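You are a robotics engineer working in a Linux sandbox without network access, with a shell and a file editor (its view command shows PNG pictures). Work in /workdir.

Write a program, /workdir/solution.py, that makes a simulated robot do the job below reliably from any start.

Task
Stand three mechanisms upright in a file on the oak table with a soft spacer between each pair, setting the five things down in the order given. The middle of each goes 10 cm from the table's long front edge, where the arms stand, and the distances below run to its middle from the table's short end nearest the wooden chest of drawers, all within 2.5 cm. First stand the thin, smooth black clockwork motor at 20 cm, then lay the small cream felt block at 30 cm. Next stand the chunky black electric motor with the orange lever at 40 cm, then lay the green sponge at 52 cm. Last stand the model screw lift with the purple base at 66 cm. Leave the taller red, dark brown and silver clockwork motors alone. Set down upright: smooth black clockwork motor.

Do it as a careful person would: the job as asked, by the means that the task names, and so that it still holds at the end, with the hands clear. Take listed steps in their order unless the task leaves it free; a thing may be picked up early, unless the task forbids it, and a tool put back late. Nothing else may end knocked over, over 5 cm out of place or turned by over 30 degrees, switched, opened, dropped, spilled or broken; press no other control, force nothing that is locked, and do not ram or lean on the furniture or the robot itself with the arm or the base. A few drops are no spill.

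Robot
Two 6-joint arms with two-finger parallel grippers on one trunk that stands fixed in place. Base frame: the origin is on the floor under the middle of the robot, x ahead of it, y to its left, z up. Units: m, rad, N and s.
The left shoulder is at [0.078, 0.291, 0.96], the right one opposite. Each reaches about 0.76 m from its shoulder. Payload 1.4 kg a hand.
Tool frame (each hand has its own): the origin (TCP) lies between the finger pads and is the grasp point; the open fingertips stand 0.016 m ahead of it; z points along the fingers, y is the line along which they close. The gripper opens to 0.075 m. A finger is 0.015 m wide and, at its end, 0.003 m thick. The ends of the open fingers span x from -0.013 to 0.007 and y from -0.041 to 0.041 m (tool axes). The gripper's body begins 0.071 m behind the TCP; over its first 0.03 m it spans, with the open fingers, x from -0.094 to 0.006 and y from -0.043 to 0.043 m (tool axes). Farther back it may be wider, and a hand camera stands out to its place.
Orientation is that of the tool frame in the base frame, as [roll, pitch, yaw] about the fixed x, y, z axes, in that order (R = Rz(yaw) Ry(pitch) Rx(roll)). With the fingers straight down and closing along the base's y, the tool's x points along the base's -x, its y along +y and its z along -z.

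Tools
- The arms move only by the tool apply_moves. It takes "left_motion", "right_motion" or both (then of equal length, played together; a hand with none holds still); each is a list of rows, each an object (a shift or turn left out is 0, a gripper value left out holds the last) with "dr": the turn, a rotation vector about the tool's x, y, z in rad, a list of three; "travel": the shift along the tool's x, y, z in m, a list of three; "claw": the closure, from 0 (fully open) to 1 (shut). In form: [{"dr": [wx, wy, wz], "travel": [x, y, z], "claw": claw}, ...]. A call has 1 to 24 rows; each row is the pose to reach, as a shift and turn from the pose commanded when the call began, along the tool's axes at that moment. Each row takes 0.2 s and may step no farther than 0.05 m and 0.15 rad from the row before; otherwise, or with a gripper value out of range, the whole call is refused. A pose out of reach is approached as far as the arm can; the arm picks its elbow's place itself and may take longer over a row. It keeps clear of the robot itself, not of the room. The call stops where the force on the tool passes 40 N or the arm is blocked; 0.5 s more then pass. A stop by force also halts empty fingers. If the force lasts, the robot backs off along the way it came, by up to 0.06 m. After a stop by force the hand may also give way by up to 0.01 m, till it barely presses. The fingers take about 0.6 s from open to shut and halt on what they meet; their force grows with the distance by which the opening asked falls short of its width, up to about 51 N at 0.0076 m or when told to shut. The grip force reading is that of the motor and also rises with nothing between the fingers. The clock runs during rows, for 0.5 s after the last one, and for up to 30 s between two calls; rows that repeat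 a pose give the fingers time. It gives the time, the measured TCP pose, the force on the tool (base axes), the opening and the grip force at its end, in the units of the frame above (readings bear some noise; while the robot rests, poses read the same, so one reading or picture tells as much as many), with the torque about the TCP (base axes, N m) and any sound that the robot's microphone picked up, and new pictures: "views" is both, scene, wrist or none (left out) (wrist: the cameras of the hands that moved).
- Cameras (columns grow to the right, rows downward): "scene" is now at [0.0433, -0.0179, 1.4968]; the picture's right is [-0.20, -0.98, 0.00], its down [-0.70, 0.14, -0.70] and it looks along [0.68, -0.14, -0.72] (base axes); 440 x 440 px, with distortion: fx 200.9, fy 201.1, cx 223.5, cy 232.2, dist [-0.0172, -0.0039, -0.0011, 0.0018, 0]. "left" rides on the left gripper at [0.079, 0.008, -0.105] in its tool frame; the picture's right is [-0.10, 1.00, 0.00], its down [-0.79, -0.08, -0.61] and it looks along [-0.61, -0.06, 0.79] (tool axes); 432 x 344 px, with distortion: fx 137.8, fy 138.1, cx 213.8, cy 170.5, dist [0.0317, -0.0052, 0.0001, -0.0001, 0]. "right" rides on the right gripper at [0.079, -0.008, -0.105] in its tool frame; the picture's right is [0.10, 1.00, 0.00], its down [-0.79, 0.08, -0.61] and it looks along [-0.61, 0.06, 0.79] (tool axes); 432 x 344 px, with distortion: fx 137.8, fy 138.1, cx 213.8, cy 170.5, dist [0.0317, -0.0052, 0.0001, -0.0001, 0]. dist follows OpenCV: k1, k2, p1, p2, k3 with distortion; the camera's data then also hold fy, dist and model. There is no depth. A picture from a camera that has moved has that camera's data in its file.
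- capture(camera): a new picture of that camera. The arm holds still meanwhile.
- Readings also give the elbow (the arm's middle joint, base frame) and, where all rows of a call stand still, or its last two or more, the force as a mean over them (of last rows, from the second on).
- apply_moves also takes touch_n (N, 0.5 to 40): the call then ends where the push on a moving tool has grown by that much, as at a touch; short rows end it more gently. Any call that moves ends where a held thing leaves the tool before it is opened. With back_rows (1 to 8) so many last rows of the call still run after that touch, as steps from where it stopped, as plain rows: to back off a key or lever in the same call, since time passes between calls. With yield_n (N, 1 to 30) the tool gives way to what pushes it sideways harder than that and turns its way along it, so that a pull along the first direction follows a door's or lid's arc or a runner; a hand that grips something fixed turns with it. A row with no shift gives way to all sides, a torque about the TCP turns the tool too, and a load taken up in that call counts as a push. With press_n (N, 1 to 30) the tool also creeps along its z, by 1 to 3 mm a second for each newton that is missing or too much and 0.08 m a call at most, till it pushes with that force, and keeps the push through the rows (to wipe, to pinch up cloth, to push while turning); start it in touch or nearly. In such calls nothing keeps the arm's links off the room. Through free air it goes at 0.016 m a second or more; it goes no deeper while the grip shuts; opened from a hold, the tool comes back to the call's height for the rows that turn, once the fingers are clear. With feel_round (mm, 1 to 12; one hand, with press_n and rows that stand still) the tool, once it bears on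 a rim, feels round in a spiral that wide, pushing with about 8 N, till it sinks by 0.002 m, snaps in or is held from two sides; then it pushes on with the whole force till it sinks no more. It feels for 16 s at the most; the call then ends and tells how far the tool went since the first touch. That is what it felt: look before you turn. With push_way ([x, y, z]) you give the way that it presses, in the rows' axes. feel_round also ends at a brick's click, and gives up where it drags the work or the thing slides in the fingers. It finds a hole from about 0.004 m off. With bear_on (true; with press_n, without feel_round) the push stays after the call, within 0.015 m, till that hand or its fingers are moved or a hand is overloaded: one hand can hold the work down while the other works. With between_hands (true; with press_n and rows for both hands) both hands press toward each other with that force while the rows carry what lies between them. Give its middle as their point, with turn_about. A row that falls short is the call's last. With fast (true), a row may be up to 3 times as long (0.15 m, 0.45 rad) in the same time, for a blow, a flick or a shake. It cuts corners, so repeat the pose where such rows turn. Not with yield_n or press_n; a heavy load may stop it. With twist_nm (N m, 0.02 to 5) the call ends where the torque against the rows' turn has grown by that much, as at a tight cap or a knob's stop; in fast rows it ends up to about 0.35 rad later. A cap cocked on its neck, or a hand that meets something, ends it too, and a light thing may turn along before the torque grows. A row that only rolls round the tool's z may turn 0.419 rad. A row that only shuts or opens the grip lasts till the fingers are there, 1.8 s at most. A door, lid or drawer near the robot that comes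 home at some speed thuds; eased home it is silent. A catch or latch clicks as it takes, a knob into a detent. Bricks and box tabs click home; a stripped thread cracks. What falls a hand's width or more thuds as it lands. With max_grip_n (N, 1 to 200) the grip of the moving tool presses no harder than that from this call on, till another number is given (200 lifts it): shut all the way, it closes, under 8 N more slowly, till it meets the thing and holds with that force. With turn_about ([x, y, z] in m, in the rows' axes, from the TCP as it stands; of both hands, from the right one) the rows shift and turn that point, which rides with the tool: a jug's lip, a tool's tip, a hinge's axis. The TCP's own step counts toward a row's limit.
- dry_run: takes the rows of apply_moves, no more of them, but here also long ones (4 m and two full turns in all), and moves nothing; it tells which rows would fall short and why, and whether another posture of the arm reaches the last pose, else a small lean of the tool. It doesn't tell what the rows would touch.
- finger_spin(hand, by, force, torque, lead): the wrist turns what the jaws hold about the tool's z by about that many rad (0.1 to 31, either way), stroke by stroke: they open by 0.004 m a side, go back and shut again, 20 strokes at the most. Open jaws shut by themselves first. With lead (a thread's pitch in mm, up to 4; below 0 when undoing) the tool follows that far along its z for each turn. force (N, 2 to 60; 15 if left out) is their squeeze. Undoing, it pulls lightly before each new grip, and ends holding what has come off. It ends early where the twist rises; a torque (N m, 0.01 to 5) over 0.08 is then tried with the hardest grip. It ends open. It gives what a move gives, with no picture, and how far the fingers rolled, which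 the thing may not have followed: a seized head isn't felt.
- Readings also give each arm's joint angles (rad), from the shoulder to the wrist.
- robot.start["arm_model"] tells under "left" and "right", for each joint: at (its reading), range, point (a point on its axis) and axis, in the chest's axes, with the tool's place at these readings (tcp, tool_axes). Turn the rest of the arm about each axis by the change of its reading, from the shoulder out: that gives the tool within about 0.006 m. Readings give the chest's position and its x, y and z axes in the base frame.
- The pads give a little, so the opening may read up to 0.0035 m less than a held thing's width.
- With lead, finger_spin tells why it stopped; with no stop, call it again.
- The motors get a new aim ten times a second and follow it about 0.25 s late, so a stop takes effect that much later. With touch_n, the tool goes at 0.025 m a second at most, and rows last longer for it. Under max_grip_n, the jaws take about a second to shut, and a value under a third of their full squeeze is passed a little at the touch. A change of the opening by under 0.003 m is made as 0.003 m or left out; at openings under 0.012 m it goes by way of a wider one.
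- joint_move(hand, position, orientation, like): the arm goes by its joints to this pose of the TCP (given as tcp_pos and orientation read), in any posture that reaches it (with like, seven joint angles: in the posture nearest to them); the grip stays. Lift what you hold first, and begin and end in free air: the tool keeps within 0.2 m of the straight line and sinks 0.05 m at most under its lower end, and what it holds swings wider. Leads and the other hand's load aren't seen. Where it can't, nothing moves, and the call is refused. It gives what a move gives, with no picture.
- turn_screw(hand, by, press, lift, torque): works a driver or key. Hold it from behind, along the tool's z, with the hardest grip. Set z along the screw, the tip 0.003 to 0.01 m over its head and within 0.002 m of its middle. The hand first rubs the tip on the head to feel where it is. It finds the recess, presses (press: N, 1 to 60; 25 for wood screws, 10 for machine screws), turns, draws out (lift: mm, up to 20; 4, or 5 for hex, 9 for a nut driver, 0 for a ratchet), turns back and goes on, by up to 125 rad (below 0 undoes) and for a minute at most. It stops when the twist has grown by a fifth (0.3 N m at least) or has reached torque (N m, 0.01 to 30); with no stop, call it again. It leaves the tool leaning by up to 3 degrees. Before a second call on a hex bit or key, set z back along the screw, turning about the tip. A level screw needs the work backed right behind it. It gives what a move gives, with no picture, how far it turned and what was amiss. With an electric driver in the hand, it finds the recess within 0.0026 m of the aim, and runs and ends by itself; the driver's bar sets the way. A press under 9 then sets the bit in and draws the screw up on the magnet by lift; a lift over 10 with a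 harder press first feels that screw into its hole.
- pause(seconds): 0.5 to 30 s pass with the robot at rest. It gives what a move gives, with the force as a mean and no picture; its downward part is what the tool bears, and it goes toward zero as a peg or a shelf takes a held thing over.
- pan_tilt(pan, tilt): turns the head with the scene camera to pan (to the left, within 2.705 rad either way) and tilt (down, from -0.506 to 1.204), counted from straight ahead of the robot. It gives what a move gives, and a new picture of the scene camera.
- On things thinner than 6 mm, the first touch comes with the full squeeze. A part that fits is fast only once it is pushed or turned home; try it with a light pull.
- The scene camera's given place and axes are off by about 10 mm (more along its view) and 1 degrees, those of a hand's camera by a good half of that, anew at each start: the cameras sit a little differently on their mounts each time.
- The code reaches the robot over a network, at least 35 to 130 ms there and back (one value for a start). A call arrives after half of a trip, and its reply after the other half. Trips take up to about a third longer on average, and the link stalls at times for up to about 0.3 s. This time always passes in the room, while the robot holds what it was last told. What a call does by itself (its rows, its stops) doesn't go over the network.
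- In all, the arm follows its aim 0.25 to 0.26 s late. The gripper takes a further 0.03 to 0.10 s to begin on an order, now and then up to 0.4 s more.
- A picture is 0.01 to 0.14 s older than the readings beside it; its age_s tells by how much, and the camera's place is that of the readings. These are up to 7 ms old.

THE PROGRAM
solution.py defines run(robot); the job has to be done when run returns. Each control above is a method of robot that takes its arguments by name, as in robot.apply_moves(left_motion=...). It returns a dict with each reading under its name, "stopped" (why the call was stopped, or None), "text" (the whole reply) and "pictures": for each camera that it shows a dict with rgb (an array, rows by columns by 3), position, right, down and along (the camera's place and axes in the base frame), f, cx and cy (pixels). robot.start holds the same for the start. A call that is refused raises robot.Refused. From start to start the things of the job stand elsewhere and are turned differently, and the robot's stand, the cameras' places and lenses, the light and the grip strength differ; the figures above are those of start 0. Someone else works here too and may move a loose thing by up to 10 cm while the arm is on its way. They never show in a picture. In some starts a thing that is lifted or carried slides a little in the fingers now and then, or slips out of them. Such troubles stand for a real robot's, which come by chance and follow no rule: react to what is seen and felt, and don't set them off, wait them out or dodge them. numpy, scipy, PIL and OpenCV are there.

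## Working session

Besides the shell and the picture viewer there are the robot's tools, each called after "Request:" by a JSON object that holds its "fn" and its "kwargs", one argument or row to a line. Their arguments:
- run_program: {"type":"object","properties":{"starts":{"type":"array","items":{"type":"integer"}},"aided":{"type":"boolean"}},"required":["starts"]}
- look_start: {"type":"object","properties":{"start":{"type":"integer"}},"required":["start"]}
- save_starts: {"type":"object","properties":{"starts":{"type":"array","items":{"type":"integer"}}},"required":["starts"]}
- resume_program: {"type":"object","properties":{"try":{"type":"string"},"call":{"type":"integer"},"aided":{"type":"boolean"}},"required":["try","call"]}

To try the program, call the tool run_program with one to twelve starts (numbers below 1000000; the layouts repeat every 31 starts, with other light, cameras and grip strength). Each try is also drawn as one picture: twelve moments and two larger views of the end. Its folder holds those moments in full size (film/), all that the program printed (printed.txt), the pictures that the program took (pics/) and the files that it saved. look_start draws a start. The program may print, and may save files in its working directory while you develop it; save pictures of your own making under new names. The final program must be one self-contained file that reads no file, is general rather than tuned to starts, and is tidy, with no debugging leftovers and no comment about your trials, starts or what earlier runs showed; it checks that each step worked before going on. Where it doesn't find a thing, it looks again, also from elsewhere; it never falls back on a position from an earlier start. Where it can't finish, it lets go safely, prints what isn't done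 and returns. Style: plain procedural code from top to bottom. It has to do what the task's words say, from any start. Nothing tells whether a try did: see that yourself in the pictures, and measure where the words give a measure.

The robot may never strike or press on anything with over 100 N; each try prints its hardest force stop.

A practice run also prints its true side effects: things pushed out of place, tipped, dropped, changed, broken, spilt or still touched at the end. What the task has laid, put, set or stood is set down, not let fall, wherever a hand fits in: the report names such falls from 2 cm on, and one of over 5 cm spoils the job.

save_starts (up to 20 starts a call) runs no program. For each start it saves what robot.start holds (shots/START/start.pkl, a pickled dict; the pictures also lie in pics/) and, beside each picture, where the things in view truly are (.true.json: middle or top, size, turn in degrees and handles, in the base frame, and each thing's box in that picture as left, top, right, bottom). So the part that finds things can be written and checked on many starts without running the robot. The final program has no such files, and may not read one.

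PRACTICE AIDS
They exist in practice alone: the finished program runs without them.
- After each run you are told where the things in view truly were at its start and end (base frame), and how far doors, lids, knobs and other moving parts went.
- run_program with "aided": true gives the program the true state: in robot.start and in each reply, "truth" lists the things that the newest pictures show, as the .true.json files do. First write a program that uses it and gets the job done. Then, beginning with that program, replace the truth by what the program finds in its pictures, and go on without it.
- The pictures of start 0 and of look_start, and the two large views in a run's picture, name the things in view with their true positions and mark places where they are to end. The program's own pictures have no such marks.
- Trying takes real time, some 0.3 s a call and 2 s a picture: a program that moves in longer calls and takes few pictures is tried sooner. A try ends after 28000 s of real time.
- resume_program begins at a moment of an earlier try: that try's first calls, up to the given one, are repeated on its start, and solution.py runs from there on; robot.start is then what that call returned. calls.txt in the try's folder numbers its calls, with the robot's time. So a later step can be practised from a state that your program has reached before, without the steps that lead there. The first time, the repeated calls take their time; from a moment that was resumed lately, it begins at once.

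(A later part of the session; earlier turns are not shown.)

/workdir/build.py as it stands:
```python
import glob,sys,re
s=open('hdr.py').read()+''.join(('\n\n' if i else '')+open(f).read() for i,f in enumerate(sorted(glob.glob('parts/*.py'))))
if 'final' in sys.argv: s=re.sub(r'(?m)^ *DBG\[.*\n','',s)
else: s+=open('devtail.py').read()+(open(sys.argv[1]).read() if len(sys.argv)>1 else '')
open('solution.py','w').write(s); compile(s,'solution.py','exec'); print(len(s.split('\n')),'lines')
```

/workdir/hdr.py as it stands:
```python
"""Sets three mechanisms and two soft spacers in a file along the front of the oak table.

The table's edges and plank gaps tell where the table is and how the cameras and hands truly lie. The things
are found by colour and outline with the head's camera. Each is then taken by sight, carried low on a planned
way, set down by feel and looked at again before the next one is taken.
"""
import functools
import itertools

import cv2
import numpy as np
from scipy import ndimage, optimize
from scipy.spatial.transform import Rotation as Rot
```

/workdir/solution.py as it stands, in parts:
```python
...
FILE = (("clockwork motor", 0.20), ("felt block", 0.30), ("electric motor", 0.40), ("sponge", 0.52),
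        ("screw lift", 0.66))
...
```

```bash
cd /workdir && sed -n 420,790p solution.py
```

```text
    if (high - low).min() < 8:
        return np.array(guess, float), 0.0, 0.0
    window, zoom = (*low, *high), int(np.clip(160 // extent, 1, 5))
    crop, grey = (cv2.resize(image[low[1]:high[1], low[0]:high[0]], None, fx=zoom, fy=zoom)
                  for image in (like, cam["grey"]))
    gains = np.maximum(crop, 0)

    def mask_of(parts, pose):
        return silhouette(cam, placed(parts, pose), window, zoom)

    def outline(pose):
        return mask_of(shape, pose) & ~mask_of(holes, pose) if len(holes) else mask_of(shape, pose)

    def total(image, mask):
        return cv2.mean(image, mask)[0] * cv2.countNonZero(mask)

    def cost(v):
        pose = guess + v * spread
        mask = outline(pose)
        extra = total(gains, mask_of(faint, pose) & ~mask) if len(faint) else 0.0
        return trust * area * (v @ v) - total(crop, mask) - extra

    v, area = np.zeros(3), cv2.countNonZero(outline(guess))
    for size in (1.0, -0.5, 0.25):
        v = optimize.minimize(cost, v, method="Nelder-Mead", options=dict(
            initial_simplex=v + size * np.vstack([np.zeros(3), np.eye(3)]), xatol=0.03, fatol=np.inf)).x
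    pose = guess + v * spread
    whole, inner = mask_of(np.vstack([shape, faint]), pose), outline(pose) > 0
    gap, width = (np.ones((2 * int(n * zoom) + 1,) * 2, np.uint8) for n in (1, 1.5 + 0.08 * extent))
    ring = cv2.dilate(whole, width) > cv2.dilate(whole, gap)
    shown = np.count_nonzero(crop[inner])
    match = crop[inner].sum() / max(shown, 1) - gains[ring].sum() / max(ring.sum(), 1)
    if name == "felt block" and (whole > inner).sum() > 0.1 * inner.sum() > 0:     # glare has no shaded side
        match *= np.clip((0.95 - np.percentile(grey[whole > inner], 35) / np.median(grey[inner])) / 0.12, 0, 1)
    return pose, match, shown / max(inner.sum(), 1)


def candidates(cam, like, name, table, expected, pull, count):
    """The best places for a thing on the part of the table within reach, as (merit, match, pose)."""
    depth, along = np.meshgrid(np.arange(0.03, 0.56, 0.008), np.arange(0.03, 1.0, 0.008))
    places = on_table(table, depth.ravel(), along.ravel())
    corners = shape_of(name).reshape(-1, 3)
    spans = zip(corners.min(axis=0), corners.max(axis=0), (5, 3, 2))
    inner = box(*(np.linspace(low, high, 2 * n + 1)[1::2] for low, high, n in spans))
    ring = np.array([turn_z(a) @ [1.3 * bounds(name)[2], 0, inner[:, 2].mean()] for a in np.arange(12) * np.pi / 6])
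    yaws = table[2] + np.radians([0, 45, -45, 90])
    score = np.max([sample(like, project(cam, places[:, None] + inner @ turn_z(yaw).T)).mean(axis=1)
                    for yaw in yaws], axis=0)
    score -= np.maximum(sample(like, project(cam, places[:, None] + ring)), 0).mean(axis=1)
    score -= 0.6 * pull * np.linalg.norm(places[:, :2] - expected[:2], axis=1)
    found = []
    for _ in range(count):
        place = places[score.argmax(), :2]
        score[np.linalg.norm(places[:, :2] - place, axis=1) < 0.055] = -np.inf
        fits = [fit_thing(cam, like, name, np.r_[place, yaw], np.array([0.008, 0.008, 0.2])) for yaw in yaws]
        pose, match, shown = max(fits, key=lambda fit: fit[1] * fit[2])
        if name != "screw lift":       # its ends look alike from afar: it is taken to face the way it did
            pose[2] = (pose[2] - expected[2] + np.pi / 2) % np.pi - np.pi / 2 + expected[2]
        if name.endswith("motor"):
            pose, match, shown = fit_thing(cam, like, name, pose, np.array([0.008, 0.004, 0.05]))
        match *= min(1.0, shown / 0.7)
        found.append((match - pull * np.linalg.norm(pose[:2] - expected[:2]), match, pose))
    return sorted(found, key=lambda entry: -entry[0])


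def covered(cam, name, pose):
    """1 where a thing shows in the picture."""
    return cv2.dilate(silhouette(cam, placed(shape_of(name, "solid"), pose)), np.ones((3, 3), np.uint8))


def find_things(cam, table, expected, pull, known):
    """The known poses and those that a picture adds. Of look-alikes, the one nearer the expected place wins."""
    top = [on_table(table, d, a) for d in np.linspace(0, 0.7, 8) for a in np.linspace(0, 1.2, 13)]
    poses = dict(known)
    for group, count in SEARCH_ORDER:
        names = [name for name in group if name not in known]
        like = likeness(cam, table, THINGS[group[0]]["colour"]) * cam["free"] * silhouette(cam, [top])
        for name, pose in poses.items():
            like *= 1 - covered(cam, name, pose)
        options = itertools.product(*(candidates(cam, like, name, table, expected[name], pull, count)
                                      for name in names))
        apart = [o for o in options if len(o) < 2 or np.linalg.norm(o[0][2][:2] - o[1][2][:2]) > 0.04]
        for name, (_, match, pose) in zip(names, max(apart, key=lambda o: sum(e[0] for e in o), default=())):
            if match > 0.28 and clearance(placed(thing_surface(name), pose), poses) > -0.009:
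                poses[name] = pose
    return poses


# ---------------------------------------------------------------- planning

def tool_axes(yaw, tilt):
    """The tool's axes with the fingers pointing down, tilted forward, and the hand turned about the vertical."""
    return Rot.from_euler("ZY", [yaw, -tilt]).as_matrix() @ np.diag([-1.0, 1.0, -1.0])


def hand_pose(stance):
    """The tool's pose in a stance."""
    R = tool_axes(stance[3], stance[4])
    return stance[:3] - R @ PAD, R


def as_read(job, hand, stance):
    """What the hand's readings say when it truly is in this stance."""
    p, R = hand_pose(stance)
    error = job["error"][hand]
    return p - error[:3], Rot.from_rotvec(-error[3:]).as_matrix() @ R


def strain(job, hand, stance):
    """0 where the arm reaches the stance with ease, up to 1 near the limits of its joints, inf beyond."""
    arm = job["arms"][hand]
    p, R = as_read(job, hand, stance)
    p = p - job["chest"]
    points, axes, zero = (np.array(arm[key], float) for key in ("point", "axis", "at"))
    low, high = np.array(arm["range"]).T
    q = np.array([np.arctan2(p[1] - points[0, 1], p[0] - points[0, 0]), 0.5, 0, 1.5, 0.6, 1.57, 0])
    for _ in range(20):
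        turn, shift, joints = np.eye(3), np.zeros(3), []
        for point, axis, angle in zip(points, axes, q - zero):
            joints.append((turn @ point + shift, turn @ axis))
            own = cv2.Rodrigues(axis * angle)[0]
            shift, turn = shift + turn @ (point - own @ point), turn @ own
        tcp = turn @ arm["tcp"] + shift
        miss = np.r_[p - tcp, 0.3 * cv2.Rodrigues(R @ arm["tool_axes"] @ turn.T)[0].ravel()]
        if np.linalg.norm(miss) < 0.001:
            spare = np.minimum(q - low, high - q)[high > low].min()
            worst = max(0.0, (0.2 - spare) / 0.17, (0.85 - q[3]) / 0.45)
            return worst if worst < 1 else np.inf
        centres, ways = np.array(joints).transpose(1, 0, 2)
        slope = np.vstack([np.cross(ways, tcp - centres).T, 0.3 * ways.T]) * (high > low)
        step = slope.T @ np.linalg.solve(slope @ slope.T + 1e-4 * np.eye(6), miss)
        q = np.clip(q + step * min(1, 0.5 / np.abs(step).max()), low, high)
    return np.inf


def surface(parts):
    """Points on the faces of convex parts with eight corners each."""
    points = []
    for corners in np.reshape(parts, (-1, 2, 2, 2, 3)):
        lengths = [np.linalg.norm(np.diff(corners, axis=i), axis=-1).max() for i in range(3)]
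        grid = box(*(np.linspace(0, 1, int(length / (0.005 + 0.15 * min(lengths))) + 2) for length in lengths))
        grid = grid[((grid == 0) | (grid == 1)).any(axis=1)]
        points.append(np.einsum("ia,ib,ic,abcd->id", *(np.c_[1 - w, w] for w in grid.T), corners, optimize=True))
    return np.vstack(points)


@functools.cache
def hand_surface(opening):
    return surface(hand_parts(opening))


@functools.cache
def thing_surface(name):
    return surface(shape_of(name, "solid"))


@functools.cache
def bounds(name):
    """The lower and upper corners of a thing's solid boxes, and how far they reach out and up."""
    low, high = np.array(THINGS[name]["solid"]).transpose(2, 0, 1)
    return low, high, np.hypot(*np.maximum(-low, high).max(axis=0)[:2]), high[:, 2].max()


def clearance(points, poses):
    """The least distance, up to 0.02, from points to the things at these poses; negative inside one."""
    least = 0.02
    x, y, z = points.T
    for name, pose in poses.items():
        low, high, radius, top = bounds(name)
        margin = max(least, 0)
        near = (z < TABLE_Z + top + margin) & ((x - pose[0]) ** 2 + (y - pose[1]) ** 2 < (radius + margin) ** 2)
        if near.any():
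            local = ((points[near] - [pose[0], pose[1], TABLE_Z]) @ turn_z(pose[2])).T
            out = np.maximum(low[..., None] - local, local - high[..., None])
            least = min(least, (np.linalg.norm(np.maximum(out, 0), axis=1) + np.minimum(out.max(axis=1), 0)).min())
    return least


def hand_room(stances, opening, poses):
    """The clearance of the hand in these stances from the things, and of its camera from the table."""
    room, points = np.inf, hand_surface(round(opening, 3))
    for p, R in map(hand_pose, stances):
        moved = points @ R.T + p
        room = min(room, clearance(moved, poses), moved[points[:, 2] < -0.08, 2].min() - TABLE_Z)
    return room


def stance_at(grip, pose):
    """The stance of a hand that has this grip on a thing standing at the pose."""
    return np.r_[placed(grip["pad"], pose), (pose[2] + grip["turn"] + np.pi) % (2 * np.pi) - np.pi, grip["tilt"]]


def stood_off(name, stance, share=1.0):
    """The stance from which the hand comes in: from above, or for the lift from in front of its frame."""
    if name == "screw lift":
        return stance + share * np.r_[turn_z(stance[3]) @ [-0.06, 0, 0.012], 0, LIFT_VIEW_TILT - stance[4]]
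    depth = bounds(name)[3] - THINGS[name]["grips"][0][2]
    return stance + share * np.array([0, 0, 2 * (depth + 0.01), 0, 0])


def overhead(hand, stance):
    """A stance above this one, in easy reach, at the height at which the hand travels over everything."""
    shoulder = np.array([SHOULDER[0], HANDS[hand] * SHOULDER[1]])
    out = stance[:2] - shoulder
    out *= min(1, 0.48 / np.linalg.norm(out))
    return np.r_[shoulder + out, TRAVEL_Z, stance[3], min(stance[4], np.radians(45))]


def risen(stance):
    return stance + [0, 0, 0.04, 0, 0]


def way_in(name, stance):
    """The stances by which the hand comes to this one."""
    way = [stood_off(name, stance, share) for share in (1, 0.55, 0.25, 0)]
    return [risen(way[0])] + way


def arm_cost(job, hand, name, stance, opening, poses):
    """The cost of the arm's strain at a stance, and of its way there from overhead."""
    off = stood_off(name, stance)
    top = overhead(hand, off)
    cost = 0.0
    for place in (stance, risen(stance), risen(off), top):
        cost = max(cost, 6 * strain(job, hand, place))
        if cost == np.inf:
            return cost
    return cost + lack(hand_room(np.linspace(risen(off), top, 5)[:-1], opening, poses))


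def lack(room):
    """The cost of having only so much clearance."""
    return 1000 * max(0.014 - room, 0) + 3000 * max(0.005 - room, 0)


def grips_for(name, pose, others):
    """The ways of taking a thing, as (cost, grip), the cheapest first."""
    thing, options = THINGS[name], []
    best_x, _, best_tips = thing["grips"][0][:3]
    for (x, y, tips, turn, width), tilt in itertools.product(thing["grips"], np.radians(thing["tilts"])):
        height = tips + 0.011 * np.sin(tilt) + 0.012 * np.cos(tilt)
        grip = dict(pad=np.array([x, y, height]), turn=np.radians(turn), tilt=tilt, width=width)
        stance = stance_at(grip, pose)
        if abs(stance[3]) > np.radians(110):
            continue
        skew = abs((turn + 45) % 90 - 45)
        cost = (0.2 * skew + 150 * abs(x - best_x) + 300 * (tips - best_tips) + 1.5 * abs(stance[3]) + 60 * width
                + 2 * abs(tilt - np.radians(max(25, thing["tilts"][0]))))
        for gap in (0.007,) if name == "screw lift" else (0.014, 0.0075):
            opening = min(width + 2 * gap, 0.075)
            room = hand_room(way_in(name, stance), opening, others)
            own = hand_room(way_in(name, stance)[2:], opening, {name: pose})
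            options.append((cost + lack(room) + lack(own + 0.008) + 300 * (0.014 - gap), dict(grip, opening=opening)))
            if room > 0.014 or opening == width + 0.015:
                break
    return sorted(options, key=lambda option: option[0])


def load_room(name, grip, pose, height, others):
    """The clearance of a thing that is carried at this height, and of the hand that holds it."""
    stance = stance_at(grip, pose) + [0, 0, height, 0, 0]
    return min(clearance(placed(thing_surface(name), pose) + [0, 0, height], others),
               hand_room([stance], grip["width"], others))


def landing(job, hand, name, grip, goal, others):
    """The best pose to set the thing down in, near the goal and square to the table, as (cost, pose)."""
    options = []
    for yaw, dx, dy in itertools.product((0, 12, -12, 25, -25, 40, -40), (0, 0.009, -0.009), (0, 0.009, -0.009)):
        square = np.round(grip["turn"] / (np.pi / 2)) * np.pi / 2
        pose = np.r_[goal[:2] + [dx, dy], job["table"][2] + np.radians(yaw) - square]
        options.append((0.15 * abs(yaw) + 400 * np.hypot(dx, dy), pose))
    best = (np.inf, None)
    for cost, pose in sorted(options, key=lambda option: option[0]):
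        if cost >= best[0]:
            break
        stance = stance_at(grip, pose)
        cost += lack(min(hand_room(way_in(name, stance), grip["opening"], others),
                         load_room(name, grip, pose, 0, others) + 0.006))
        if cost < best[0]:
            cost += arm_cost(job, hand, name, stance, grip["opening"], dict(others, **{name: pose}))
            best = min(best, (cost, pose), key=lambda option: option[0])
    return best


def bends(table, hand, start, end):
    """Ways from one pose to another, as the poses at which they bend. A hand turned inward reaches farther across."""
    ways = [[], [(end[0], start[1])], [(start[0] - 0.03, start[1])], [(start[0], end[1])], [(start[0] + 0.03, end[1])]]
    for x in table[0] + np.array([0.21, 0.26, 0.31]):
        ways += [[(x, end[1])], [(x, start[1]), (x, end[1])]]
    yaws = [end[2], end[2] - 0.5 * HANDS[hand]] + [start[2]] * int(abs(end[2] - start[2]) > 0.25)
    return [[np.r_[corner, yaw] for corner in way] for way in ways for yaw in yaws]


def route(job, hand, name, grip, start, end, others, budget):
    """The lowest clear way to carry a thing, beside the others rather than over them, as (cost, height, stops)."""
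    end = np.r_[end[:2], start[2] + stance_at(grip, end)[3] - stance_at(grip, start)[3]]
    groups = [(dict(others), 0.02)]       # a neighbour of either end may be passed as closely as it stands there
    for other, place in others.items():
        room = min(load_room(name, grip, pose, CARRY_HEIGHTS[0], {other: place}) for pose in (start, end))
        if lack(room):
            groups.append(({other: groups[0][0].pop(other)}, room))
    options = []
    for way in bends(job["table"], hand, start, end):
        if all(strain(job, hand, risen(stance_at(grip, pose))) < 1 for pose in way):
            legs = list(zip([start] + way, way + [end]))
            lengths = [np.linalg.norm((b - a)[:2]) + 0.1 * abs(b[2] - a[2]) for a, b in legs]
            poses = np.vstack([np.linspace(a, b, int(length / 0.015) + 2) for (a, b), length in zip(legs, lengths)])
            options += [(120 * (height - CARRY_HEIGHTS[0]) + 8 * (height > 0.045) + 0.5 * len(way) + 5 * sum(lengths),
                         height, way + [end], poses) for height in CARRY_HEIGHTS]
    best = (budget, None, None)
    for cost, height, stops, poses in sorted(options, key=lambda option: option[0]):
        if cost >= best[0]:
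            break
        extra = 0.0
        for pose, (group, least) in itertools.product(np.vstack([poses[i::5] for i in (2, 0, 4, 1, 3)]), groups):
            room = load_room(name, grip, pose, height, group)
            over = height > CARRY_HEIGHTS[0] and clearance(placed(thing_surface(name), pose), group) < -0.002
            extra = max(extra, lack(room) - lack(least) + 5 * over if room > min(0, least - 0.001) else np.inf)
            if cost + extra >= best[0]:
                break
        else:
            best = (cost + extra, height, stops)
    return best


def plan_transfer(job, name, goal):
    """The best hand, grip and way to bring a thing to the goal, or None."""
    pose = job["poses"][name]
    others = {other: p for other, p in job["poses"].items() if other != name}
    best, tried = dict(cost=60), 0
    for grip_cost, grip in grips_for(name, pose, others):
        if grip_cost >= best["cost"] or tried > (25 if "hand" in best else 80):
            break
        for hand in sorted(HANDS, key=lambda h: -HANDS[h] * pose[1]):
            cost = grip_cost + arm_cost(job, hand, name, stance_at(grip, pose), grip["opening"], job["poses"])
            if cost < best["cost"]:
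                tried += 1
                extra, end = landing(job, hand, name, grip, goal, others)
                cost += extra
            if cost < best["cost"]:
                extra, height, stops = route(job, hand, name, grip, pose, end, others, best["cost"] - cost)
                if stops:
                    best = dict(cost=cost + extra, hand=hand, grip=grip, height=height, stops=stops)
    return best if "hand" in best else None


def goal_of(job, name):
    return on_table(job["table"], FILE_DEPTH, dict(FILE)[name])[:2]


def plan_room(job, name):
    """A thing that is in the way of this one and a plan to put it aside, or None. Later things are tried first."""
    def easy(poses):
        plan = plan_transfer(dict(job, poses=poses), name, goal_of(job, name))
        return plan is not None and plan["cost"] < CRAMPED

    spots = on_table(job["table"], *np.meshgrid(np.arange(0.1, 0.37, 0.04), np.arange(0.1, 0.85, 0.04))).reshape(-1, 3)
    for other, _ in FILE[::-1]:
        rest = {key: pose for key, pose in job["poses"].items() if key != other}
        if other == name or not easy(rest):
            continue
        taken = [rest[name][:2]] + [goal_of(job, key) for key, _ in FILE if key != other]
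        tried = 0
        for spot in sorted(spots, key=lambda s: np.linalg.norm(s[:2] - job["poses"][other][:2])):
            pose = np.r_[spot[:2], job["table"][2]]
            if (np.linalg.norm(taken - pose[:2], axis=1).min() < bounds(other)[2] + 0.07
                    or clearance(placed(thing_surface(other), pose), rest) < 0.02):
                continue
            tried += 1
            if tried > 12:
```

```bash
cd /workdir && sed -n 790,1125p solution.py
```

```text
            if tried > 12:
                break
            plan = plan_transfer(job, other, pose) if easy({**rest, other: pose}) else None
            if plan and plan["cost"] < CRAMPED:
                return other, plan
    return None


# ---------------------------------------------------------------- moving and looking

def reading(job, hand):
    reply = job["reply"]
    return np.array(reply[hand + "_tcp_pos"]), Rot.from_euler("xyz", reply[hand + "_orientation"]).as_matrix()


def stance_now(job, hand):
    """The stance in which the hand truly is, by its readings."""
    p, R = offset_pose(*reading(job, hand), job["error"][hand])
    return np.r_[p + R @ PAD, job["stance"][hand][3:]]


def offset_pose(p, R, offset):
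    return p + offset[:3], Rot.from_rotvec(offset[3:]).as_matrix() @ R


def play(job, hand, rows, aim=None, **options):
    """Runs rows that lead one hand to a new aim. False where they were cut short."""
    try:
        reply = job["reply"] = job["robot"].apply_moves(**{hand + "_motion": rows}, **options)
    except job["robot"].Refused as reason:
        print("A move was refused:", reason)
        return False
    if reply["stopped"] or "out of reach" in reply["text"]:
        job["aim"][hand] = offset_pose(*reading(job, hand), np.zeros(6) if reply["stopped"] else job["trim"][hand])
        return False
    job["aim"][hand] = aim or job["aim"][hand]
    return True


def move(job, hand, p, R, step):
    """Takes the hand's aim along a straight line, easing in and out."""
    from_p, from_R = job["aim"][hand]
    shift, turn = (p - from_p) @ from_R, Rot.from_matrix(from_R.T @ R).as_rotvec()
    count = int(np.clip(np.ceil(max(np.linalg.norm(shift), np.linalg.norm(turn) / 3) / step), 1, 23))
    shares = np.minimum(np.arange(1, count + 2) / count, 1)
    shares = shares * shares * (3 - 2 * shares)
    return play(job, hand, [dict(travel=(shift * s).tolist(), dr=(turn * s).tolist()) for s in shares], (p, R))


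def steer(job, hand, stance, step=0.02, trims=0):
    """Brings the hand to a stance, then trims its aim by what the soft joints leave over. False where held up."""
    p, R = as_read(job, hand, stance)
    job["stance"][hand] = stance
    while move(job, hand, *offset_pose(p, R, job["trim"][hand]), step):
        at_p, at_R = reading(job, hand)
        miss = np.r_[p - at_p, Rot.from_matrix(R @ at_R.T).as_rotvec()]
        if trims == 0 or np.linalg.norm(miss * [1, 1.5, 0.8, 0.06, 0.06, 0.06]) < 0.0022:
            return np.linalg.norm(miss[:3]) < 0.03
        job["trim"][hand] = job["trim"][hand] + 0.85 * miss * min(1, 0.018 / np.linalg.norm(miss[:3]))
        trims -= 1
    return False


def travel(job, hand, stance):
    """Swings the empty hand to a stance at travelling height."""
    p, R = as_read(job, hand, stance)
    job["trim"][hand], job["stance"][hand] = np.zeros(6), stance
    try:
        job["reply"] = job["robot"].joint_move(
            hand=hand, position=p.tolist(), orientation=Rot.from_matrix(R).as_euler("xyz").tolist(),
            like=job["reply"][hand + "_joint angles"])
    except job["robot"].Refused:
        return move(job, hand, p, R, 0.03)
    job["aim"][hand] = reading(job, hand) if job["reply"]["stopped"] else (p, R)
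    return not job["reply"]["stopped"]


def set_fingers(job, hand, opening, squeeze=200):
    """Opens or shuts the fingers and returns the width at which they then stand."""
    claw = float(np.clip(1 - opening / FULL_OPENING, 0, 1))
    play(job, hand, [dict(claw=claw)] * 3, max_grip_n=squeeze)
    return job["reply"][hand + "_grip_width"]


def hand_view(job, hand):
    """A picture of a hand's camera at its true place. It also renews what is known of the hand's error."""
    play(job, hand, [{}], views="wrist")
    p, R = reading(job, hand)
    cam = camera_of(job["reply"]["pictures"][hand])
    opening = job["reply"][hand + "_grip_width"]
    if job["mount"][hand] is None and opening > FULL_OPENING - 0.001:
        job["mount"][hand] = fit_hand_mount(cam, p, R)
    if job["mount"][hand] is not None:
        cam.update(p=p + R @ job["mount"][hand][0], R=job["mount"][hand][1] @ R.T)
    free = 1.0 - cv2.dilate(silhouette(cam, hand_parts(opening)[:-3] @ R.T + p), np.ones((5, 5), np.uint8))
    cam["free"] = free
    for name, pose in job["poses"].items():
        cam["free"] = cam["free"] * (1 - covered(shifted(cam, job["error"][hand], p), name, pose))
    error, count = fit_hand_view(cam, p, job["table"], job["error"][hand], 3 if job["known"][hand] else 8)
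    if count < 85:
        wider = fit_hand_view(cam, p, job["table"], job["error"][hand], 6)
        error, count = wider if wider[1] > count else (error, count)
    if count >= (50 if job["known"][hand] else 80):
        job["error"][hand], job["known"][hand] = error, True
    return dict(shifted(cam, job["error"][hand], p), free=free)


def refit(job, cam, name):
    """A thing's pose in a close view, or None where it no longer stands where it was."""
    pose = job["poses"][name]
    like = likeness(cam, job["table"], THINGS[name]["colour"]) * cam["free"]
    own = covered(cam, name, pose)
    for other, place in job["poses"].items():
        nearer = np.linalg.norm(place[:2] - cam["p"][:2]) < np.linalg.norm(pose[:2] - cam["p"][:2])
        if other != name:
            like[covered(cam, other, place) > (0 if nearer else own)] = 0
    found, match, shown = fit_thing(cam, like.astype(np.float32), name, pose, np.array([0.006, 0.006, 0.06]), 0.008)
    if match < 0.35 or np.linalg.norm((found - pose)[:2]) > 0.028 or abs(found[2] - pose[2]) > 0.25:
        return None
    return found


def calibrate(job):
    """Parks the arms, then finds the table and how the head's camera and the hands truly lie."""
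    robot = job["robot"]
    for hand in HANDS:
        p, R = reading(job, hand)
        move(job, hand, np.r_[p[:2], max(p[2], TRAVEL_Z)], R, 0.03)
        travel(job, hand, PARKED[hand])
    for aside in (0.0, 0.12, -0.12):
        cams = [camera_of(robot.pan_tilt(pan=pan + aside, tilt=tilt)["pictures"]["scene"]) for pan, tilt in HEAD_VIEWS]
        fit = fit_table(cams) or fit_table(cams[1:])
        if fit:
            job["head_error"], job["table"] = fit
            break
    else:
        return False
    for hand, side in HANDS.items():
        for y, tilt in ((0.2, 0.35), (0.1, 0.55), (0.3, 0.15)):
            if not job["known"][hand] or job["mount"][hand] is None:
                travel(job, hand, np.array([job["table"][0] + 0.1, side * y, TRAVEL_Z, 0, tilt]))
                hand_view(job, hand)
        travel(job, hand, PARKED[hand])
    return True


def survey(job):
    """Finds the things with the head's camera, and missing ones from elsewhere. Returns those still missing."""
    expected = {name: np.r_[goal_of(job, name), job["table"][2]] for name, _ in FILE}
    expected["scale"] = job["table"]
    expected.update(job["poses"])
    pull, job["poses"] = 1.5 if job["poses"] else 0.5, {}
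    for view in HEAD_VIEWS + tuple(HANDS):
        if view in HANDS:
            travel(job, view, np.array([job["table"][0] + 0.08, HANDS[view] * 0.15, TRAVEL_Z, 0, 0.35]))
            cam = hand_view(job, view)
            travel(job, view, PARKED[view])
        else:
            picture = job["robot"].pan_tilt(pan=view[0], tilt=view[1])["pictures"]["scene"]
            cam = remounted(camera_of(picture), job["head_error"])
            cam["free"] = np.ones_like(cam["grey"])
        job["poses"] = find_things(cam, job["table"], expected, pull, job["poses"])
        missing = [name for name, _ in FILE if name not in job["poses"]]
        if not missing:
            break
    return missing


# ---------------------------------------------------------------- the job

def sight(job, name, hand, first):
    """Looks at a thing with the hand's camera and sets its pose right. False where it may have been moved."""
    before = job["poses"][name]
    pose = refit(job, hand_view(job, hand), name)
    if pose is None or np.linalg.norm((pose - before)[:2]) > 0.014:
        missed, job["missed"][name] = job["missed"].get(name, np.inf), before
        if np.linalg.norm((missed - before)[:2]) > 0.008:     # till the head's camera finds it at this place again
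            return False
    if pose is not None:
        change, ahead = pose - before, turn_z(job["stance"][hand][3])[:, 0]
        change -= (0.5 if first else 1.0) * (change @ ahead) * ahead      # a low view tells the range poorly
        if first:
            job["error"][hand][1] -= change[1]                # the planks don't show an error along them
            change[1] = 0
        job["poses"][name] = before + change
    return True


def take(job, name, hand, grip):
    """Closes in on a thing by sight and grips it. False where it has moved or the grip isn't right."""
    def way(i):
        return way_in(name, stance_at(grip, job["poses"][name]))[i]

    looks = (0, 1) if name == "screw lift" else (1, 2)
    if not travel(job, hand, overhead(hand, way(0))):
        return False
    set_fingers(job, hand, grip["opening"])
    for i, step, trims in ((0, 0.03, 0), (1, 0.008, 2), (2, 0.008, 2), (4, 0.008, 4)):
        if not steer(job, hand, way(i), step, trims):
            return False
        if i in looks and not sight(job, name, hand, i == looks[0]):
            return False
        if i == looks[1] and not steer(job, hand, way(i), 0.008, 3):
            return False
    pose = job["poses"][name]
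    pad = (stance_now(job, hand)[:3] - [pose[0], pose[1], TABLE_Z]) @ turn_z(pose[2])
    across = turn_z(grip["turn"])[:, 1]
    grip["pad"] = pad - across * ((pad - grip["pad"]) @ across)       # the fingers centre the thing between them
    grip["held"] = set_fingers(job, hand, 0.0, THINGS[name]["squeeze"])
    return -(0.04 if name == "sponge" else 0.006) < grip["held"] - grip["width"] < 0.006


def holds(job, hand, grip):
    return job["reply"][hand + "_grip_width"] > 0.5 * grip["held"]


def carry(job, name, hand, grip, height, stops):
    """Lifts the gripped thing and carries it to just above the last stop. False where it slips out or is held up."""
    start = job["poses"][name]
    legs = [(start, height, 0.006, 4)] + [(pose, height, 0.007, 0) for pose in stops] + [(stops[-1], 0.008, 0.008, 2)]
    stances = [stance_at(grip, pose) + [0, 0, above, 0, 0] for pose, above, _, _ in legs]
    for i, (pose, _, step, trims) in enumerate(legs):
        arrived = steer(job, hand, stances[i], step, trims)
        if not holds(job, hand, grip):
            job["poses"][name] = pose + np.r_[(stance_now(job, hand) - stances[i])[:2], 0]
            return False
        if not arrived and i < len(legs) - 1:
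            for stance in stances[:i][::-1]:
                steer(job, hand, stance, 0.012)
            return False
    job["poses"][name] = stops[-1]
    return True


def lower(job, hand, height):
    """Lets the hand sink till the table has taken the load over, which should be with the pads at this height."""
    stance, push = job["stance"][hand].copy(), 0.009
    for _ in range(60):
        stance[2] = stance_now(job, hand)[2]
        job["trim"][hand] = np.array([0, 0, -push, 0, 0, 0])
        steer(job, hand, stance.copy(), 0.004)
        now, borne = stance_now(job, hand)[2], job["reply"][hand + "_contact_force"][2] > 4.5
        resting = stance[2] - now < 0.0015
        push += 0.004 * resting
        if now < height - 0.004 or (resting and (borne or now < height + 0.003 or push > 0.02)):
            break
    job["trim"][hand] = np.array([0, 0, -0.004, 0, 0, 0])
    steer(job, hand, stance_now(job, hand))


def let_go(job, name, hand, grip):
    """Sets down what is held and opens the fingers. Returns the stance in which that was done."""
    loaded = job["reply"][hand + "_grip_width"] > 0.004
    if loaded:
        lower(job, hand, TABLE_Z + grip["pad"][2])
    set_fingers(job, hand, grip["opening"] if loaded else 0.007)      # empty fingers may have shut inside a frame
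    job["trim"][hand] = np.zeros(6)
    stance = stance_now(job, hand)
    for _ in range(2 if loaded and name == "sponge" else 0):          # foam can cling to a finger: it is wiped off
        steer(job, hand, stood_off(name, stance, 0.55), 0.008, 1)
        if refit(job, hand_view(job, hand), name) is not None:
            break
        for side in (0, 0.01, -0.01, 0):
            steer(job, hand, stance + np.r_[side * turn_z(stance[3])[:, 1], 0, 0], 0.006, 1)
    return stance


def transfer(job, name, plan):
    """Carries out a plan and parks the hand. True where the thing was set down at the plan's end."""
    hand, grip = plan["hand"], dict(plan["grip"])
    done = take(job, name, hand, grip) and carry(job, name, hand, grip, plan["height"], plan["stops"])
    stance = let_go(job, name, hand, grip) if "held" in grip else stance_now(job, hand)
    job["trim"][hand] = np.zeros(6)
    if "held" in grip or name == "screw lift" and stance[4] > LIFT_VIEW_TILT + 0.01:
        stance = stood_off(name, stance)
        steer(job, hand, stance, 0.008, 1)
    steer(job, hand, risen(stance), 0.02)
    steer(job, hand, overhead(hand, stance), 0.03)
    set_fingers(job, hand, FULL_OPENING)
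    travel(job, hand, PARKED[hand])
    return done


def count_in_place(job, tries):
    """How many of the things set down so far, from the first on, are seen in their places."""
    for index, (name, _) in enumerate(FILE[:job["done"]]):
        strict = index == job["done"] - 1 and tries[name] < 3
        if np.linalg.norm(job["poses"][name][:2] - goal_of(job, name)) > (0.65 if strict else 0.8) * TOLERANCE:
            return index
    return job["done"]


def arrange(job):
    """Sets the things down one after the other. Returns why it couldn't go on, or None."""
    if not calibrate(job):
        return "the table's edges weren't found"
    tries, aside = {name: 0 for name, _ in FILE}, None
    while True:
        missing = survey(job)
        if missing:
            return "can't see the " + " or the ".join(missing)
        if not aside:         # what was put aside stays there till the thing that it hindered has been moved
            job["done"] = count_in_place(job, tries)
        if job["done"] == len(FILE):
            return None
        name = FILE[job["done"]][0]
        tries[name] += 1
        if tries[name] > MOST_TRIES:
            return "the " + name + " wouldn't go to its place"
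        plan = plan_transfer(job, name, goal_of(job, name))
        aside = None if plan and plan["cost"] < CRAMPED else plan_room(job, name)
        if aside:
            transfer(job, *aside)
        elif not plan:
            return "there is no clear way to move the " + name
        elif transfer(job, name, plan):
            job["done"] += 1


def run(robot):
    start = robot.start
    job = dict(robot=robot, reply=start, arms=start["arm_model"], chest=np.array(start["chest position"]),
               poses={}, missed={}, stance={}, done=0,
               error={hand: np.zeros(6) for hand in HANDS}, trim={hand: np.zeros(6) for hand in HANDS},
               mount=dict.fromkeys(HANDS), known=dict.fromkeys(HANDS, False))
    job["aim"] = {hand: reading(job, hand) for hand in HANDS}
    problem = arrange(job)
    if problem:
        print("Not done:", ", ".join(name for name, _ in FILE[job["done"]:]), "-", problem)
    else:
        print("All five things are in their places.")
```

```bash
cd /workdir && cat ed.py && grep -n "can't see the" parts/*.py && python - <<'E'
import glob
for f in glob.glob('parts/*.py'):
    s=open(f).read()
    old='''        if missing:
            return "can't see the " + " or the ".join(missing)
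'''
    new='''        if missing:
            job["done"] = min(job["done"], list(dict(FILE)).index(missing[0]))
            return "can't see the " + " or the ".join(missing)
'''
    if old in s:
        open(f,'w').write(s.replace(old,new)); print('patched',f)
E
python build.py final && grep -c DBG solution.py; grep -nE "open\(|pickle|truth|start [0-9]|trial" solution.py; python -m pyflakes solution.py 2>&1 | head; cp solution.py sol_final_a.py
```

```text
import re
def sub(f,a,b,n=1):
    f='parts/'+f if f[1]=='_' else f
    s=open(f).read(); assert s.count(a)>=1,(f,a); open(f,'w').write(s.replace(a,b) if n==0 else s.replace(a,b,n))
def func(f,name,new):
    f='parts/'+f if f[1]=='_' else f
    s=open(f).read(); i=s.index('def '+name+'(')
    body=s[i:].split('\n',1); j=re.search(r'(?m)^\S',body[1])
    end=i+len(body[0])+1+j.start() if j else len(s)
    open(f,'w').write(s[:i]+(new.strip('\n')+('\n\n\n' if j else '\n') if new.strip() else '')+s[end:])
parts/f_job.py:133:            return "can't see the " + " or the ".join(missing)
patched parts/f_job.py
1122 lines
0
python3.13: No module named pyflakes
```

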